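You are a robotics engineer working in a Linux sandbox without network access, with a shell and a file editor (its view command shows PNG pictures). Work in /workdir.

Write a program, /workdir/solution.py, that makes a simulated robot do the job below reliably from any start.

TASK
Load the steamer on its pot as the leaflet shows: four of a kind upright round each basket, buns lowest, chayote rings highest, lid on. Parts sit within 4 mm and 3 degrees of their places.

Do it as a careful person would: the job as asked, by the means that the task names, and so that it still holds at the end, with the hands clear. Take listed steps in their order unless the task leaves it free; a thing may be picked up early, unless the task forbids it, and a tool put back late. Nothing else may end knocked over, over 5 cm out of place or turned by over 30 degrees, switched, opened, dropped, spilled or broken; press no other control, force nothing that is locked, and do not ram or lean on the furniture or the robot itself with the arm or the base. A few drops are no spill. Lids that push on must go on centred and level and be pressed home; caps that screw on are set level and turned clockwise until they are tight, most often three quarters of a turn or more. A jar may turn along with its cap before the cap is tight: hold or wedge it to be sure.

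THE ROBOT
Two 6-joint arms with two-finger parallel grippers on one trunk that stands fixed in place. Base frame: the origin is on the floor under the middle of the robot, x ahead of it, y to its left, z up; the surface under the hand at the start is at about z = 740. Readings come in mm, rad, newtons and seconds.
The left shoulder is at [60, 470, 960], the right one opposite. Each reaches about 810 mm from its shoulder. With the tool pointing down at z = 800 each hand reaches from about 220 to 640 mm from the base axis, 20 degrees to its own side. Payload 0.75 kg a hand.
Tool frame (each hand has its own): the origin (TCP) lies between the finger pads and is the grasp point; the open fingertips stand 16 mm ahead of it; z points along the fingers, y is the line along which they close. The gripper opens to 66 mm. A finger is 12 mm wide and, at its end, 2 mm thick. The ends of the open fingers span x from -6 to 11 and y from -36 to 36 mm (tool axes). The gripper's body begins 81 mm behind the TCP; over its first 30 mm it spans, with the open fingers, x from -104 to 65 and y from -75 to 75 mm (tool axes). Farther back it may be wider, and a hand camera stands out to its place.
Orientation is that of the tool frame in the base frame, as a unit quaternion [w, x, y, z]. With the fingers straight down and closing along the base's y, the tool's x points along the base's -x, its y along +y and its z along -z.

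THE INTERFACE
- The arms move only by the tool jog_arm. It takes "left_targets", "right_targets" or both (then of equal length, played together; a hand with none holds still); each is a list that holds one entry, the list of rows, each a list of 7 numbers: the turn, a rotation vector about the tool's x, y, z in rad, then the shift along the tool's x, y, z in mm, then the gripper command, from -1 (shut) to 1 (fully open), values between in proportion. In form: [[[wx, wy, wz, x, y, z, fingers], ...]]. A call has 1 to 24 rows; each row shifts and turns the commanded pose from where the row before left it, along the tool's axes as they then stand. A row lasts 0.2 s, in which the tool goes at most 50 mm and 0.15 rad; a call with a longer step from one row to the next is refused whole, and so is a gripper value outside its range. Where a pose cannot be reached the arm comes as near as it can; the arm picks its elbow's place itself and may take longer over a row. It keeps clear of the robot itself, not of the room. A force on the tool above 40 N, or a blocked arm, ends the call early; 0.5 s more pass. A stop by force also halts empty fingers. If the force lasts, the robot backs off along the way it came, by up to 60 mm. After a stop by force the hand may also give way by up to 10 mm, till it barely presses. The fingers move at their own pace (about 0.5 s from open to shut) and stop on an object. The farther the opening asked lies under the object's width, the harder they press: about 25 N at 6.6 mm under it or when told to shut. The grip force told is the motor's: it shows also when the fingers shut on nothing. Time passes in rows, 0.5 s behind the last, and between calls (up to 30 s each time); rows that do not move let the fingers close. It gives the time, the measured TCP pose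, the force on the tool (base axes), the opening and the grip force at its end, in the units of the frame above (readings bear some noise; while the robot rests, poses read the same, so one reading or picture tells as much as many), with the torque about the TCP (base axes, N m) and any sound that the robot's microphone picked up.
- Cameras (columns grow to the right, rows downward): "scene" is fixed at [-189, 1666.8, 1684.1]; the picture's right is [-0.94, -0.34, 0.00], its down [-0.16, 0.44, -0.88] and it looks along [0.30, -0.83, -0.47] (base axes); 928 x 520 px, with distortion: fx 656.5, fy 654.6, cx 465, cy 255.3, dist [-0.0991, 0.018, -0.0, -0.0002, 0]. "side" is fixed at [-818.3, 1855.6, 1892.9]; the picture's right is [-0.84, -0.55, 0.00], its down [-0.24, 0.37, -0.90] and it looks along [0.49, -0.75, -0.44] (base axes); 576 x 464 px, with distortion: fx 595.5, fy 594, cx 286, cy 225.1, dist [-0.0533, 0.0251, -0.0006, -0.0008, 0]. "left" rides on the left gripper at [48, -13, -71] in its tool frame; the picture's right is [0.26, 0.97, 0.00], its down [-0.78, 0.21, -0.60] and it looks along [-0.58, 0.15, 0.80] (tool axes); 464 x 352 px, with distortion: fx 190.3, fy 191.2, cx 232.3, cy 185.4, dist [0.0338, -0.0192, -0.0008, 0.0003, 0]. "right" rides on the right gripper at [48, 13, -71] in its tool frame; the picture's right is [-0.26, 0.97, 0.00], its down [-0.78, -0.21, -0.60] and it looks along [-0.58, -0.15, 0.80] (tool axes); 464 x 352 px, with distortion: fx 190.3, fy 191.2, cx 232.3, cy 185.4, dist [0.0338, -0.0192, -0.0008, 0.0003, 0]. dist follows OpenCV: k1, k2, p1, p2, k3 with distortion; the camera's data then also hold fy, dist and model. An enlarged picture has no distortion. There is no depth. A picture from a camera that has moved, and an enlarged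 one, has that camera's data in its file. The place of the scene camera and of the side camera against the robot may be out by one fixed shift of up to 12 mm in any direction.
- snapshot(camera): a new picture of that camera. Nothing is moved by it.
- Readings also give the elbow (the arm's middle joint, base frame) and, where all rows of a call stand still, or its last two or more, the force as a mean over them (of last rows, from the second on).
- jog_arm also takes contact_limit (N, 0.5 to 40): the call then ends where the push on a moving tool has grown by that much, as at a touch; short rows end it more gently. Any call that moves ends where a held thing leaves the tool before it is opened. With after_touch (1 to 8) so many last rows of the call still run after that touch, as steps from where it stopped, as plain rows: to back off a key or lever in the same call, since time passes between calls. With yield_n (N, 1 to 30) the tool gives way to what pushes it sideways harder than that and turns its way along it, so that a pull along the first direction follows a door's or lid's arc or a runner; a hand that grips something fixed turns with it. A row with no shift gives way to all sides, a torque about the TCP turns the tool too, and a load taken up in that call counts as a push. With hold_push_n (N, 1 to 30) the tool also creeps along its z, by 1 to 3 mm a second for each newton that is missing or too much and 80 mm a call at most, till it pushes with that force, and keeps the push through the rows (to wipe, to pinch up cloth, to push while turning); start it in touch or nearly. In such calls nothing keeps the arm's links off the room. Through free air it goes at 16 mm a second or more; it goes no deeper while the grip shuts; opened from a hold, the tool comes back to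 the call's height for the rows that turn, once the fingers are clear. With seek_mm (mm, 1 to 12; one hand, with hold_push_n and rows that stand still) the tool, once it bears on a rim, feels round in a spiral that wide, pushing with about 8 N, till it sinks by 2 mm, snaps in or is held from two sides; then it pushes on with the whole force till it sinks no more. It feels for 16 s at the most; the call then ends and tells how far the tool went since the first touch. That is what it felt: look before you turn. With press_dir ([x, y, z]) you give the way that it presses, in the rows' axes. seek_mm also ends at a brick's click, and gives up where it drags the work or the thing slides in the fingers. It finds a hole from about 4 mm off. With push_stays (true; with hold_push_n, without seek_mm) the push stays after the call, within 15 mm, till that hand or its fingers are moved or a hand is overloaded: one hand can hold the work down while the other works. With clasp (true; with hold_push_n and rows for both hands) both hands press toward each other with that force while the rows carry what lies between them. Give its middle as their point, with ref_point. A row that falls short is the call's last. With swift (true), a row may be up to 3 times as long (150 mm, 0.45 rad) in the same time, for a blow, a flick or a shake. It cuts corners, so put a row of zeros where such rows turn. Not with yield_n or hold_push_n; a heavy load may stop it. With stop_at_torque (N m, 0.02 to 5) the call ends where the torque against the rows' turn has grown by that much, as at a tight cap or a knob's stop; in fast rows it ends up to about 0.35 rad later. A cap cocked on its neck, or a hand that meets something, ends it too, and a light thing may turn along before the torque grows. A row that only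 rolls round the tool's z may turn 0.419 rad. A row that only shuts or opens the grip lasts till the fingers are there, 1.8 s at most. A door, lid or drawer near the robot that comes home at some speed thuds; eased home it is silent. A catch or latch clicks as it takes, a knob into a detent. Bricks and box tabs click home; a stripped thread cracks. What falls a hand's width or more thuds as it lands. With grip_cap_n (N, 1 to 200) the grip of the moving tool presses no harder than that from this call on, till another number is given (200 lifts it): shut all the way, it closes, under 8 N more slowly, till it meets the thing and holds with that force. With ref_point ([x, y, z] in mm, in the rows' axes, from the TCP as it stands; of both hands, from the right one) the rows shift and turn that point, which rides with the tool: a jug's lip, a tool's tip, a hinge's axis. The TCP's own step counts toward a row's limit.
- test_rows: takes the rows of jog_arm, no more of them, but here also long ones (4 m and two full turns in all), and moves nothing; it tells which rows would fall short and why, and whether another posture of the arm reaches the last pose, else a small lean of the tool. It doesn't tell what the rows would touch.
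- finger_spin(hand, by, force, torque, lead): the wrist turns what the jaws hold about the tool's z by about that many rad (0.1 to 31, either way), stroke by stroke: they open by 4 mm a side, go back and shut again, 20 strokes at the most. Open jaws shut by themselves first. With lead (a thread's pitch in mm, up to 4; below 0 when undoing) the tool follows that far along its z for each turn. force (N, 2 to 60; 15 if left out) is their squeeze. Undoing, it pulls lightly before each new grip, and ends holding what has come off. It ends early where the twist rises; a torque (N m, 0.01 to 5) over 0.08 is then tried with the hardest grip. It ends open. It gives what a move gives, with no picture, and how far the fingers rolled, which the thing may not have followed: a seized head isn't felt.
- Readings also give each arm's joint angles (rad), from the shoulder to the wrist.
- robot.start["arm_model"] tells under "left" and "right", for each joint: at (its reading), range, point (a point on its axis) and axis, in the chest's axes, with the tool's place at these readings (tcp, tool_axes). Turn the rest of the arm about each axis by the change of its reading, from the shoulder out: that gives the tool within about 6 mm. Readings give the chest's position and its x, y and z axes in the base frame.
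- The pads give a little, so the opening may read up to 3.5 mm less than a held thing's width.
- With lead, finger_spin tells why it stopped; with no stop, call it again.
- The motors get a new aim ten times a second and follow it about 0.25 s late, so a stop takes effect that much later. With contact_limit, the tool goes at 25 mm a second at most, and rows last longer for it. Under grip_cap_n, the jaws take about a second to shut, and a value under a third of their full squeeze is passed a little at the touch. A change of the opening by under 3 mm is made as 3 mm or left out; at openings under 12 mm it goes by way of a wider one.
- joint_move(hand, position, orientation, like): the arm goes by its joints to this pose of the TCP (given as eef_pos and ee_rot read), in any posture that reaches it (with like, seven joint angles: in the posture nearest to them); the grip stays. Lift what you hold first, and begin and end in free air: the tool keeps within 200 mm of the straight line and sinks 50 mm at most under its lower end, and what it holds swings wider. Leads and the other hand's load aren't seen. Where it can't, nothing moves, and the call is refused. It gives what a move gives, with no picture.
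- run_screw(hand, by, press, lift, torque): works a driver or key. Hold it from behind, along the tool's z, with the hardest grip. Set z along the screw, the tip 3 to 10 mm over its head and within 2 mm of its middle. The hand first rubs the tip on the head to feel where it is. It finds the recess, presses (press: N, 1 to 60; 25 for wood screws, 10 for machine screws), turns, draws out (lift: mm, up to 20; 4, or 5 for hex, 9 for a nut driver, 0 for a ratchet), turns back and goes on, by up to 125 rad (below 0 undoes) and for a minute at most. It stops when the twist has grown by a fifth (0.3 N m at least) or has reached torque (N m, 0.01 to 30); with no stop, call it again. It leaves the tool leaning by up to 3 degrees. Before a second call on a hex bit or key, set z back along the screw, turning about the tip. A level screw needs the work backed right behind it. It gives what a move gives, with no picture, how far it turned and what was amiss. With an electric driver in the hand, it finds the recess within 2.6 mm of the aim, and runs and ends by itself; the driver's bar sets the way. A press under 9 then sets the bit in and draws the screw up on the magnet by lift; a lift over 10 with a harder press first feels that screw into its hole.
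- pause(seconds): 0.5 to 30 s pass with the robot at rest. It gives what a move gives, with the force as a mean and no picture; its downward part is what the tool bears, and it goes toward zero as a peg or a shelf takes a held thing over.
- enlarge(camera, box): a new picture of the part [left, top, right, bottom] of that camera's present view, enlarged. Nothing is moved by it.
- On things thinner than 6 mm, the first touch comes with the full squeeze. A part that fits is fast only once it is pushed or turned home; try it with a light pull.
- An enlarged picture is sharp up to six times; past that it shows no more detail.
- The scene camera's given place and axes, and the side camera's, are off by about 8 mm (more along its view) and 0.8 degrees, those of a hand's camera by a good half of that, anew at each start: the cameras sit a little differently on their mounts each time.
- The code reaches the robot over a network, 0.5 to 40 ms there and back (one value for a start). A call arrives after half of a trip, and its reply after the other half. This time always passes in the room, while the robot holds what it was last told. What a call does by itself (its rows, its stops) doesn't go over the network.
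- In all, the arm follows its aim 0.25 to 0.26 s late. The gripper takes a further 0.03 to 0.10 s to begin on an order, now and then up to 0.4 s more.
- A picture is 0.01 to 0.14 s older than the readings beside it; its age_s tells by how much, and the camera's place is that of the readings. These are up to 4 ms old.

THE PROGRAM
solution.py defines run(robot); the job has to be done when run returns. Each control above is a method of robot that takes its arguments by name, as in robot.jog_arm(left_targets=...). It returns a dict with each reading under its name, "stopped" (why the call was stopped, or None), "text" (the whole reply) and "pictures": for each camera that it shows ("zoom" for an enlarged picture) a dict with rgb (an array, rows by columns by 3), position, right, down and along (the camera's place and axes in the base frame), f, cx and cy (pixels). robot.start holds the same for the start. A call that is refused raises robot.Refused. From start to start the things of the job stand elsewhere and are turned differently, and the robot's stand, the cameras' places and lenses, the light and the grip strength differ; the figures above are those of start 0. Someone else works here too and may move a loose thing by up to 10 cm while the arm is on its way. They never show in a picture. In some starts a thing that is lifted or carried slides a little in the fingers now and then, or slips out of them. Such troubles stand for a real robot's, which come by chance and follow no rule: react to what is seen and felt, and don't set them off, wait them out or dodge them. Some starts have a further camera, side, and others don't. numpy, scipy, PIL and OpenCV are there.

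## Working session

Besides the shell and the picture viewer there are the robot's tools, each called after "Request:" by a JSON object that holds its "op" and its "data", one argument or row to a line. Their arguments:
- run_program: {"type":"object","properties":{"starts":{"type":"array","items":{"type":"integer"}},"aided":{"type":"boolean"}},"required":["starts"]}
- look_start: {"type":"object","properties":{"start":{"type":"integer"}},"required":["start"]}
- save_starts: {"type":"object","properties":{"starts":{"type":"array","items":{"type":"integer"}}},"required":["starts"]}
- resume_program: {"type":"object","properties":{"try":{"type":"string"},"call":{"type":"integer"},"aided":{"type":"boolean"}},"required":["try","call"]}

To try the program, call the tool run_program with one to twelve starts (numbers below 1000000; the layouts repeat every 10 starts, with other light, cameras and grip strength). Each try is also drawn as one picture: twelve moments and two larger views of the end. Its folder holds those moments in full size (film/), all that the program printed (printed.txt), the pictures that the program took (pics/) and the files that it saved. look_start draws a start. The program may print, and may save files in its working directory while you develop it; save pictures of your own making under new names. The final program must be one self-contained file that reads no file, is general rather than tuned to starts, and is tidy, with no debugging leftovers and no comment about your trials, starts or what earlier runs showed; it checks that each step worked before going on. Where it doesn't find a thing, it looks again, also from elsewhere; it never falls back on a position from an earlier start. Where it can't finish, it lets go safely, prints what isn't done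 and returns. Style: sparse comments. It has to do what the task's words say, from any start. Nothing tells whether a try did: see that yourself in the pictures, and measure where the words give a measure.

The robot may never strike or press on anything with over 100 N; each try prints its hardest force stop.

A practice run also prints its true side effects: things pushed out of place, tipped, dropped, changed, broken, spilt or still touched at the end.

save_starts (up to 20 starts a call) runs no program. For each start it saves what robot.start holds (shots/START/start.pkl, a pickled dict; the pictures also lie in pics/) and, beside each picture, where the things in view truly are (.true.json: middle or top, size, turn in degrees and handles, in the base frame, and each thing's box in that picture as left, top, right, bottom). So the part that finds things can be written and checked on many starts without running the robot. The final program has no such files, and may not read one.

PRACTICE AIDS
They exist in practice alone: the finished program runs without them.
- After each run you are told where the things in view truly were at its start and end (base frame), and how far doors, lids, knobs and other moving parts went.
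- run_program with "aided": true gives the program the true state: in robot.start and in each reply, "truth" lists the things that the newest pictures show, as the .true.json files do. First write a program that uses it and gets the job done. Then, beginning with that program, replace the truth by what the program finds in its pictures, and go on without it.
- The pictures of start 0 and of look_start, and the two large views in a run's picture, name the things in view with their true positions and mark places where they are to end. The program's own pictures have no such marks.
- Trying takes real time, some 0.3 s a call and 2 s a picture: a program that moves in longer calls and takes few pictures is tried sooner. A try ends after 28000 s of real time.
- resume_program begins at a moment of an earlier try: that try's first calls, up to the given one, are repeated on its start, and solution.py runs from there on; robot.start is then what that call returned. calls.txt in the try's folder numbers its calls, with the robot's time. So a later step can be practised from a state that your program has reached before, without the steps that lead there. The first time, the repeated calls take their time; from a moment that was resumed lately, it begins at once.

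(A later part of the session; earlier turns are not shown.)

View /workdir/v/a.png

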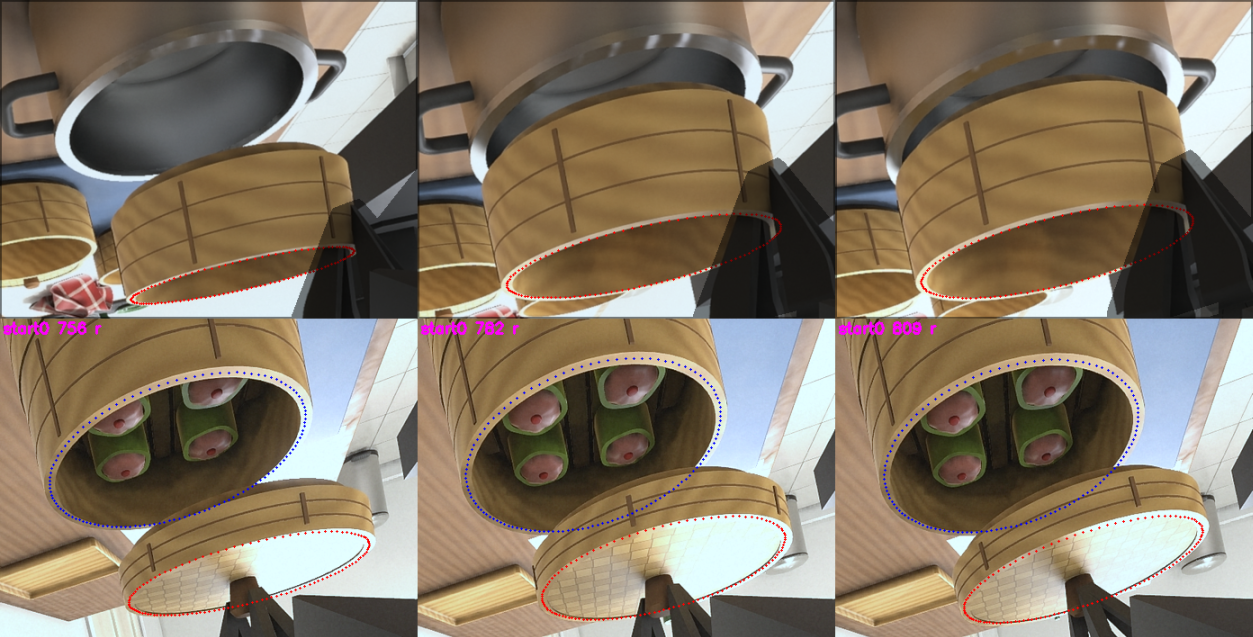

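```bash
cd /workdir && wc -l src/*.py && cat dev/build.sh && cat src/a_geo.py src/b_view.py
```

```text
   216 src/a_geo.py
   230 src/b_view.py
   159 src/c_a_ware.py
   219 src/c_b_food.py
    91 src/d_calib.py
   310 src/e_arm.py
   318 src/f_scene.py
   258 src/g_ware.py
   217 src/h_food.py
   127 src/i_job.py
  2145 total
#!/bin/bash
cd /workdir; cat src/?_*.py > solution.py; for f in "$@"; do cat dev/$f.py >> solution.py; done; python3 -m py_compile solution.py && wc -l solution.py
"""Load a dim sum steamer: three baskets on the pot, four pieces of food in each, lid on top.

Lengths are in mm and angles in rad. All things are found with the hand cameras.
"""
import itertools
from dataclasses import dataclass, field

import cv2
import numpy as np
from scipy.ndimage import gaussian_filter1d
from scipy.optimize import least_squares, minimize
from scipy.signal import fftconvolve
from scipy.spatial.transform import Rotation

TABLE, MAT = 740.0, 750.0
POT_RIM = 810.0
POT_BAND, BASKET_BAND = (77.0, 69.0), (74.7, 69.7)
BASKET_HEIGHT, BASKET_PITCH, BASKET_DEPTH = 56.0, 48.0, 43.5
LID_PITCH, KNOB_HEIGHT = 22.0, 18.0
SLAT_PITCH, WEAVE_PITCH = 15.0, 9.87
SLOT_RADIUS = 37.0
DIP = np.radians(2.5)

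SHOULDER = {'left': np.array([60.0, 470.0, 960.0]), 'right': np.array([60.0, -470.0, 960.0])}
UPPER_ARM, FOREARM, HAND = np.array([59.55, 0.0, 300.0]), 300.0, 199.75
ELBOW_STRAIGHT = np.arctan2(UPPER_ARM[0], UPPER_ARM[2])
JOINT_LOW = np.array([-1.9, -1.2, ELBOW_STRAIGHT + 0.28, -1.6, 0.25, -2.85])
JOINT_HIGH = np.array([1.9, 1.13, 2.7, 1.6, 2.08, 2.85])
FINGERTIP, PAD = np.array([3.5, 0.0, 16.0]), np.array([3.5, 0.0, 11.0])
FINGER_OUTLINE = np.array([[11.8, 7.7, 0.5], [8.4, 0.7, 16.8], [-1.5, 0.3, 15.7], [-6.4, 1.5, 0.5]])
LINE_OF_SIGHT = np.array([-0.26, 0.0, 0.966])
UP = np.array([0.0, 0.0, 1.0])


class Trouble(Exception):
    """A step could not be done."""


class Halt(Trouble):
    """The robot ended a move early."""


# ---------------------------------------------------------------- geometry

def norm(v):
    return np.linalg.norm(v, axis=-1)


def unit(v):
    return v / norm(v)[..., None]


def wrap(angle, period=2 * np.pi):
    return (angle + period / 2) % period - period / 2


def heading(angle):
    return np.stack([np.cos(angle), np.sin(angle), np.zeros_like(angle)], -1)


def bearing(v):
    return np.arctan2(v[..., 1], v[..., 0])


def at_height(p, z):
    return np.array([p[0], p[1], z])


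def apply(R, v):
    return (R @ np.asarray(v)[..., None])[..., 0]


def turn(vector):
    return Rotation.from_rotvec(vector).as_matrix()


def turn_vector(R):
    return Rotation.from_matrix(R).as_rotvec()


def about(k, angle):
    c, s = np.cos(angle), np.sin(angle)
    R = np.zeros(np.shape(angle) + (3, 3))
    i, j = (k + 1) % 3, (k + 2) % 3
    R[..., k, k], R[..., i, i], R[..., j, j], R[..., j, i], R[..., i, j] = 1, c, c, s, -s
    return R


def tool_axes(yaw, lean=0.0):
    """Fingers down, then leant so that they point toward the heading yaw."""
    return about(2, yaw) @ about(1, np.pi - lean)


def tilt_of(axis):
    return np.arccos(np.clip(axis[2], -1, 1))


def grid(*axes):
    return [a.ravel() for a in np.meshgrid(*axes, indexing='ij')]


def degrees(start, stop, step):
    return np.radians(np.arange(start, stop + step / 2, step))


def chain(q):
    """TCP, tool axes, elbow and wrist, measured from the shoulder."""
    upper = about(2, q[..., 0]) @ about(1, q[..., 1])
    fore = upper @ about(1, q[..., 2])
    R = fore @ about(2, q[..., 3]) @ about(1, q[..., 4]) @ about(2, q[..., 5])
    elbow = upper @ UPPER_ARM
    wrist = elbow + FOREARM * fore[..., 2]
    return wrist + HAND * R[..., 2], R, elbow, wrist


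def solve_chain(p, R):
    """Joint angles for a TCP measured from the shoulder; out of reach, the elbow comes out straight."""
    w = p - HAND * R[..., 2]
    upper = norm(UPPER_ARM)
    bend = np.arccos(np.clip((norm(w) ** 2 - upper ** 2 - FOREARM ** 2) / (2 * upper * FOREARM), -1, 1))
    pan, elbow = bearing(w), bend + ELBOW_STRAIGHT
    lift = (np.arctan2(norm(w[..., :2]), w[..., 2]) - ELBOW_STRAIGHT
            - np.arctan2(FOREARM * np.sin(bend), upper + FOREARM * np.cos(bend)))
    M = np.swapaxes(about(2, pan) @ about(1, lift + elbow), -1, -2) @ R
    return np.stack([pan, lift, elbow, np.arctan2(M[..., 1, 2], M[..., 0, 2]),
                     np.arccos(np.clip(M[..., 2, 2], -1, 1)), np.arctan2(M[..., 2, 1], -M[..., 2, 0])], -1)


def gravity_torques(q):
    _, R, elbow, wrist = chain(q)
    pitch = heading(q[..., 0] + np.pi / 2)
    fore = (wrist - elbow) / FOREARM
    hand = wrist + R @ np.array([-8.0, 0.0, 90.0])
    levers = [(0.8 * elbow / 2 + 0.7 * (elbow + wrist) / 2 + 0.8 * hand, pitch),
              (0.7 * (wrist - elbow) / 2 + 0.8 * (hand - elbow), pitch),
              (0.8 * (hand - wrist), fore),
              (0.8 * (hand - wrist), unit(np.cross(fore, R[..., 2]) + 1e-9))]
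    torques = np.zeros(q.shape)
    for j, (lever, axis) in enumerate(levers, 1):
        torques[..., j] = (np.cross(lever, -UP) * axis).sum(-1) * 0.00981
    return torques


def joint_margin(q):
    return np.minimum(q - JOINT_LOW, JOINT_HIGH - q).min(-1)


def gripper_points(width):
    """Points on the fingers and on the gripper's body, in tool axes."""
    s = np.arange(0.0, 67.0, 3.0)
    inner, outer = width / 2 + 0 * s, width / 2 + 2 + np.minimum(0.47 * s, 29)
    front, back = 9.3 + 0.316 * s, -0.3 - 0.42 * s
    fingers = [np.c_[x, side * y, 16 - s] for side in (-1, 1)
               for x, y in ((front, inner), (front, outer), (back, inner), (back, outer), ((front + back) / 2, outer))]
    boxes = [((-22, 22), np.linspace(-76, 76, 7), (-62, -81, -105)),
             ((40, 66), (-24, 0, 24), (-60, -85)),
             ((-110, -85, -60), (-34, 0, 34), (-81, -110, -140)),
             ((-35, 35), (-35, 35), (-120, -160, -200, -230))]
    return np.concatenate(fingers), np.concatenate([np.stack(grid(*box), -1) for box in boxes]).astype(float)


def read_pose(reply, side):
    w, x, y, z = reply[side + '_ee_rot']
    return np.array(reply[side + '_eef_pos'], float), Rotation.from_quat([x, y, z, w]).as_matrix()


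def picture_axes(picture):
    return Rotation.from_matrix(np.stack([picture['right'], picture['down'], picture['along']], 1)).as_matrix()


class ArmModel:
    """Where the hand and its camera truly are, given the joint readings."""

    # base shift, base tilt, joint offsets, give of joints 1 to 4 per N m, camera shift, camera turn
    SPREAD = np.r_[8, 8, 20, 0.006, 0.006, [0.015] * 3, [0.05] * 3, 0.0015, 0.0015, 0.004, 0.004, [4] * 3, [0.006] * 3]

    def __init__(self, side, start):
        p, R = read_pose(start, side)
        picture = start['pictures'][side]
        self.shoulder = SHOULDER[side]
        self.mount_at, self.mount_axes = R.T @ (picture['position'] - p), R.T @ picture_axes(picture)
        self.lens = np.array([picture['f'], picture['cx'], picture['cy']])
        self.white = np.ones(3, np.float32)
        self.set(np.zeros(len(self.SPREAD)))

    def set(self, errors):
        self.errors = errors
        e = errors * self.SPREAD
        self.base, self.base_axes = self.shoulder + e[:3], turn([e[3], e[4], 0])
        self.offsets, self.give = e[5:11], np.r_[0, e[11:15], 0]
        self.camera_at, self.camera_axes = self.mount_at + e[15:18], turn(e[18:21]) @ self.mount_axes

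    def swing(self, pivot, angle):
        """Turns the whole arm about a vertical line."""
        change = np.zeros(len(self.SPREAD))
        change[:3], change[5] = (about(2, angle) - np.eye(3)) @ (self.base - pivot), angle
        self.set(self.errors + change / self.SPREAD)

    def pose(self, q, torques=None):
        p, R = chain(q + self.offsets + self.give * (gravity_torques(q) if torques is None else torques))[:2]
        return self.base + p @ self.base_axes.T, self.base_axes @ R

    def camera(self, q, torques=None):
        p, R = self.pose(q, torques)
        return p + R @ self.camera_at, R @ self.camera_axes

    def joints(self, p, R):
        q = solve_chain((p - self.base) @ self.base_axes, self.base_axes.T @ R)
        straight = q[..., 2] <= ELBOW_STRAIGHT
        q = q - self.offsets - self.give * gravity_torques(q - self.offsets)
        q[..., 2] = np.where(straight, 0.0, q[..., 2])
        return q

    def joints_of_picture(self, picture):
        R = picture_axes(picture) @ self.mount_axes.T
        return solve_chain(np.asarray(picture['position']) - R @ self.mount_at - self.shoulder, R)


# ---------------------------------------------------------------- pictures

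def sample(image, pixels):
    shape = pixels.shape[:-1]
    u = np.nan_to_num(pixels).clip(-9e3, 9e3).astype(np.float32).reshape(shape[0], -1, 2)
    values = cv2.remap(image, u[..., 0], u[..., 1], cv2.INTER_LINEAR, borderMode=cv2.BORDER_CONSTANT)
    return values.reshape(shape + image.shape[2:])


def blur(image, sigma):
    return cv2.GaussianBlur(image.astype(np.float32), (0, 0), sigma)


def blur_within(image, mask, sigma):
    return blur(image * mask, sigma) / (blur(mask, sigma) + 1e-6)


def disc(inner, outer, step):
    radius = np.hypot(*np.mgrid[-outer:outer + step / 2:step, -outer:outer + step / 2:step])
    kernel = (radius >= inner) & (radius <= outer)
    return kernel.astype(np.float32) / kernel.sum()


def square(half, step):
    return np.stack(np.meshgrid(*[np.arange(-half, half + step / 2, step)] * 2, indexing='ij'), -1)


def circle(centre, radius, count=120, axis=UP):
    across = unit(np.cross([0.0, 1.0, 0.0], axis))
    angle = np.linspace(0, 2 * np.pi, count, endpoint=False)[:, None]
    return centre + radius * (np.cos(angle) * across + np.sin(angle) * np.cross(axis, across))


class View:
    """An undistorted picture of a hand camera, placed by the arm's model."""

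    def __init__(self, model, picture, width):
        self.model, self.width = model, width
        self.q = model.joints_of_picture(picture)
        self.focal = np.array([picture['f'], picture.get('fy', picture['f'])])
        self.middle = np.array([picture['cx'], picture['cy']])
        self.zoom = picture['f'] / model.lens[0]
        K = np.array([[self.focal[0], 0, self.middle[0]], [0, self.focal[1], self.middle[1]], [0, 0, 1]])
        self.size = picture['rgb'].shape[1::-1]
        maps = cv2.initUndistortRectifyMap(K, np.array(picture.get('dist', np.zeros(5))), None, K, self.size, cv2.CV_32FC1)
        self.rgb = cv2.remap(picture['rgb'], *maps, cv2.INTER_CUBIC, borderMode=cv2.BORDER_REPLICATE) * model.white
        self.inside = (maps[0] > 1) & (maps[0] < self.size[0] - 2) & (maps[1] > 1) & (maps[1] < self.size[1] - 2)
        red, green, blue = cv2.split(np.log(blur(self.rgb, 0.7) + 4))
        self.redness, self.yellowness, self.light = red - green, green - blue, np.log(self.rgb.max(2) + 10)
        self.place()

    def place(self, margin=2.0):
        self.at, self.axes = self.model.camera(self.q)
        self.tcp, self.tool = self.model.pose(self.q)
        self.free = self.inside.astype(np.float32)
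        s = np.array([-margin, 20, 40, 55, 72])
        for side in (-1, 1):
            points = [np.c_[x, side * y, 16 - s] for x in (9.3 + 0.316 * s + margin, -0.3 - 0.42 * s - margin)
                      for y in (self.width / 2 - margin + 0 * s, self.width / 2 + 2 + margin + np.minimum(0.47 * s, 29))]
            self.hide(self.tcp + np.concatenate(points) @ self.tool.T)

    def hide(self, points):
        """Takes the hull of some points out of the usable part of the picture."""
        cv2.fillConvexPoly(self.free, cv2.convexHull(self.project(points).clip(-3e3, 3e3).round().astype(np.int32)), 0)

    def project(self, points):
        local = (points - self.at) @ self.axes
        return local[..., :2] / np.maximum(local[..., 2:], 1.0) * self.focal + self.middle

    def local_rays(self, pixels):
        flat = (np.asarray(pixels) - self.middle) / self.focal
        return np.concatenate([flat, np.ones_like(flat[..., :1])], -1)

    def rays(self, pixels):
        return self.local_rays(pixels) @ self.axes.T

    def on_plane(self, pixels, z):
        rays = self.rays(pixels)
        return self.at + rays * ((z - self.at[2]) / np.minimum(rays[..., 2], -1e-3))[..., None]

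    def sees(self, points):
        return sample(self.free, self.project(points)) > 0.99

    def steepness(self, point):
        return unit(self.at - point)[..., 2]

    def plan_view(self, centre, half, step):
        """The level square round a point: its points, their pixels and where they are in sight."""
        points = centre + square(half, step) @ np.eye(2, 3)
        pixels = self.project(points)
        return points, pixels, (sample(self.free, pixels) > 0.99) & (self.steepness(points) > 0.42)

    def bamboo(self):
        return (self.redness > 0) & (self.redness < 0.4) & (self.yellowness > 0.13 + 0.8 * self.redness)

    def wood(self):
        return (self.redness > 0.07) & (self.yellowness > 0.06) & ~self.bamboo()

    def balance_white(self):
        """Takes the camera's colour cast from the fingers, which are grey."""
        self.place(-1.5)
        colours = self.rgb[self.inside & (self.free == 0) & (self.light > 3.5) & (self.light < 4.8)] + 4
        self.model.white = np.median(colours[:, 1:2] / colours, 0).astype(np.float32)


# ---------------------------------------------------------------- rims

@dataclass
class Sighting:
    """Rays from a camera to a circle, or to a point if the radius is zero."""
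    view: View
    centre: np.ndarray
    axis: np.ndarray
    radius: float
    rays: np.ndarray
    weights: np.ndarray
    share: float


def rim_edges(view, centre, axis, band, reach):
    """Rays to the middle of a rim's top face, sought within reach pixels of where it should be."""
    points = [circle(centre, radius, axis=axis) for radius in band]
    outer, inner = (view.project(p) for p in points)
    along = np.roll(outer, -1, 0) - np.roll(outer, 1, 0)
    normals = unit(along[:, ::-1] * [1, -1] + 1e-9)
    normals *= np.sign(((outer - inner) * normals).sum(1))[:, None] * view.zoom
    seen = view.sees(points[0]) & view.sees(points[1])
    if seen.sum() < 12:
        return None
    outer, inner, normals, points = outer[seen], inner[seen], normals[seen], [p[seen] for p in points]
    steps = np.arange(-reach - 2, reach + 2.01, 0.25)
    slopes = [4 * gaussian_filter1d(sample(view.rgb, edge[:, None] + steps[:, None] * normals[:, None]), 2.5, axis=1, order=1)
              for edge in (outer, inner)]
    strengths = [norm(slope) / 1.7 for slope in slopes]
    # A lit inner wall can be as bright as the rim; the outer edge then counts alone where it is an outline.
    alone = 0.15 * (band == BASKET_BAND) * (((points[0] - centre) * (view.at - points[0])).sum(1) < 0)
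    if band == BASKET_BAND:
        strengths[1] = np.maximum(slopes[1][..., :2].mean(2), 0)
    both = strengths[0] * np.maximum(strengths[1], alone[:, None] * strengths[0]) * (np.abs(steps) <= reach)
    near = np.abs(np.arange(len(steps)) - both.argmax(1)[:, None]) <= 6
    rows, shifts, heights = np.arange(len(outer)), [], []
    for strength in strengths:
        k = np.where(near, strength, -1).argmax(1).clip(1, len(steps) - 2)
        a, b, c = strength[rows, k - 1], strength[rows, k], strength[rows, k + 1]
        shifts.append(steps[k] + 0.125 * np.clip((a - c) / (a - 2 * b + c - 1e-9), -4, 4))
        heights.append(b)
    bleed = np.average(shifts[0] - shifts[1], weights=np.min(heights, 0).clip(0.01, 6) ** 2) / 2
    shift = np.where(heights[1] < np.minimum(alone * heights[0], 3), shifts[0] - bleed, np.mean(shifts, 0))
    heights[1] = np.maximum(heights[1], alone * heights[0])
    middle = view.project((points[0] + points[1]) / 2) + shift[:, None] * normals
    per_mm = ((outer - inner) * normals).sum(1) / (band[0] - band[1]) / view.zoom ** 2
    contrast = np.sqrt(heights[0] * heights[1])
    good = (contrast > 2.5) & (np.min(heights, 0) > 0.8)
    return view.local_rays(middle[good]), (np.minimum(per_mm, 2.0) * np.minimum(contrast / 8, 1))[good], seen.sum()


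def rim_misses(at, rays, centre, axis, radius):
    reach = (centre - at) @ axis / (rays @ axis)
    return norm(at + rays * reach[:, None] - centre) - radius


def tilted(x):
    return np.array([x[0], x[1], np.sqrt(1 - min(x[0] ** 2 + x[1] ** 2, 0.9))])


def fit_rim(views, centre, band, loose=(10, 10, 10, 0.05, 0.05), reaches=(7, 4, 2, 1.5), axis=UP):
    """Middle and axis of a rim near a guess, with what each view shows of it."""
    guess = np.r_[centre, axis[:2]]
    x = guess.copy()
    for reach in reaches:
        found = [(view, rim_edges(view, x[:3], tilted(x[3:]), band, reach)) for view in views]
        found = [(view, *edges) for view, edges in found if edges and len(edges[0]) > 10]
        if not found:
            return None

        def misses(x):
            return [rim_misses(view.at, rays @ view.axes.T, x[:3], tilted(x[3:]), np.mean(band)) * weights
                    for view, rays, weights, _ in found]

        x = least_squares(lambda x: np.concatenate(misses(x) + [0.5 * (x - guess) / loose]), x, loss='cauchy',
                          f_scale=max(reach / 4, 0.5), x_scale=[1, 1, 1, 0.02, 0.02], max_nfev=15).x
    sightings = []
    for (view, rays, weights, tried), miss in zip(found, misses(x)):
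        good = np.abs(miss) < 0.6
        sightings.append(Sighting(view, x[:3], tilted(x[3:]), np.mean(band), rays[good], weights[good], good.sum() / tried))
    return x[:3], tilted(x[3:]), sightings


def peaks(score, floor, apart):
    score = score.copy()
    for _ in range(10):
        i, j = np.unravel_index(score.argmax(), score.shape)
        if score[i, j] < floor:
            return
        yield i, j
        score[max(i - apart, 0):i + apart, max(j - apart, 0):j + apart] = -np.inf


def find_rims(view, band, centre, half, unsure):
    """Rims of one kind in a level square; unsure is the camera's possible error of aim."""
    step = 2.0
    points, pixels, seen = view.plan_view(centre, half, step)
    radius = np.hypot(*np.mgrid[-50:51, -50:51]) * step

    def mean_under(image, kernel, least):
        cover = fftconvolve(seen.astype(np.float32), kernel / kernel.sum(), 'same')
        return fftconvolve(image * seen, kernel / kernel.sum(), 'same') / np.maximum(cover, least)

    sizes = np.arange(-1, 1.01, 0.25) * unsure * 100 if unsure > 0.01 else [0.0]
    if band == BASKET_BAND:
        green = np.log(sample(view.rgb[..., 1], pixels) + 20)
        ridge = np.clip(blur(green, 0.8) - blur(green, 3), -0.04, 0.08) / 0.08 * sample(blur(view.bamboo(), 1), pixels)
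        scores = [mean_under(ridge, 1.0 * (np.abs(radius - 72 - size) < 2.2), 0.7) for size in sizes]
    else:
        grey = sample(np.clip((0.28 - np.abs(view.redness + view.yellowness)) / 0.12, 0, 1), pixels)
        scores = [mean_under(grey, 1.0 * (np.abs(radius - 70 - size) < 6), 0.7)
                  - 1.5 * mean_under(grey, 1.0 * (np.abs(radius - 86 - size) < 6), 0.3) for size in sizes]
    found = []
    for i, j in peaks(np.max(scores, 0), 0.2, 25):
        scale = 1 + sizes[np.argmax([score[i, j] for score in scores])] / 74
        loose = np.array([10, 10, 5, 0.03, 0.03]) + unsure * np.array([100, 100, 200, 1, 1])
        fit = fit_rim([view], view.at + (points[i, j] - view.at) / scale, band, loose, (6, 4, 3, 2, 1.5))
        if fit and fit[2][0].share > 0.65 and len(fit[2][0].rays) > 45:
            sighting = fit[2][0]
            sighting.centre = view.on_plane(view.project(fit[0]), centre[2])
            if all(norm(sighting.centre - other.centre) > 100 for other in found):
                found.append(sighting)
    return found
```

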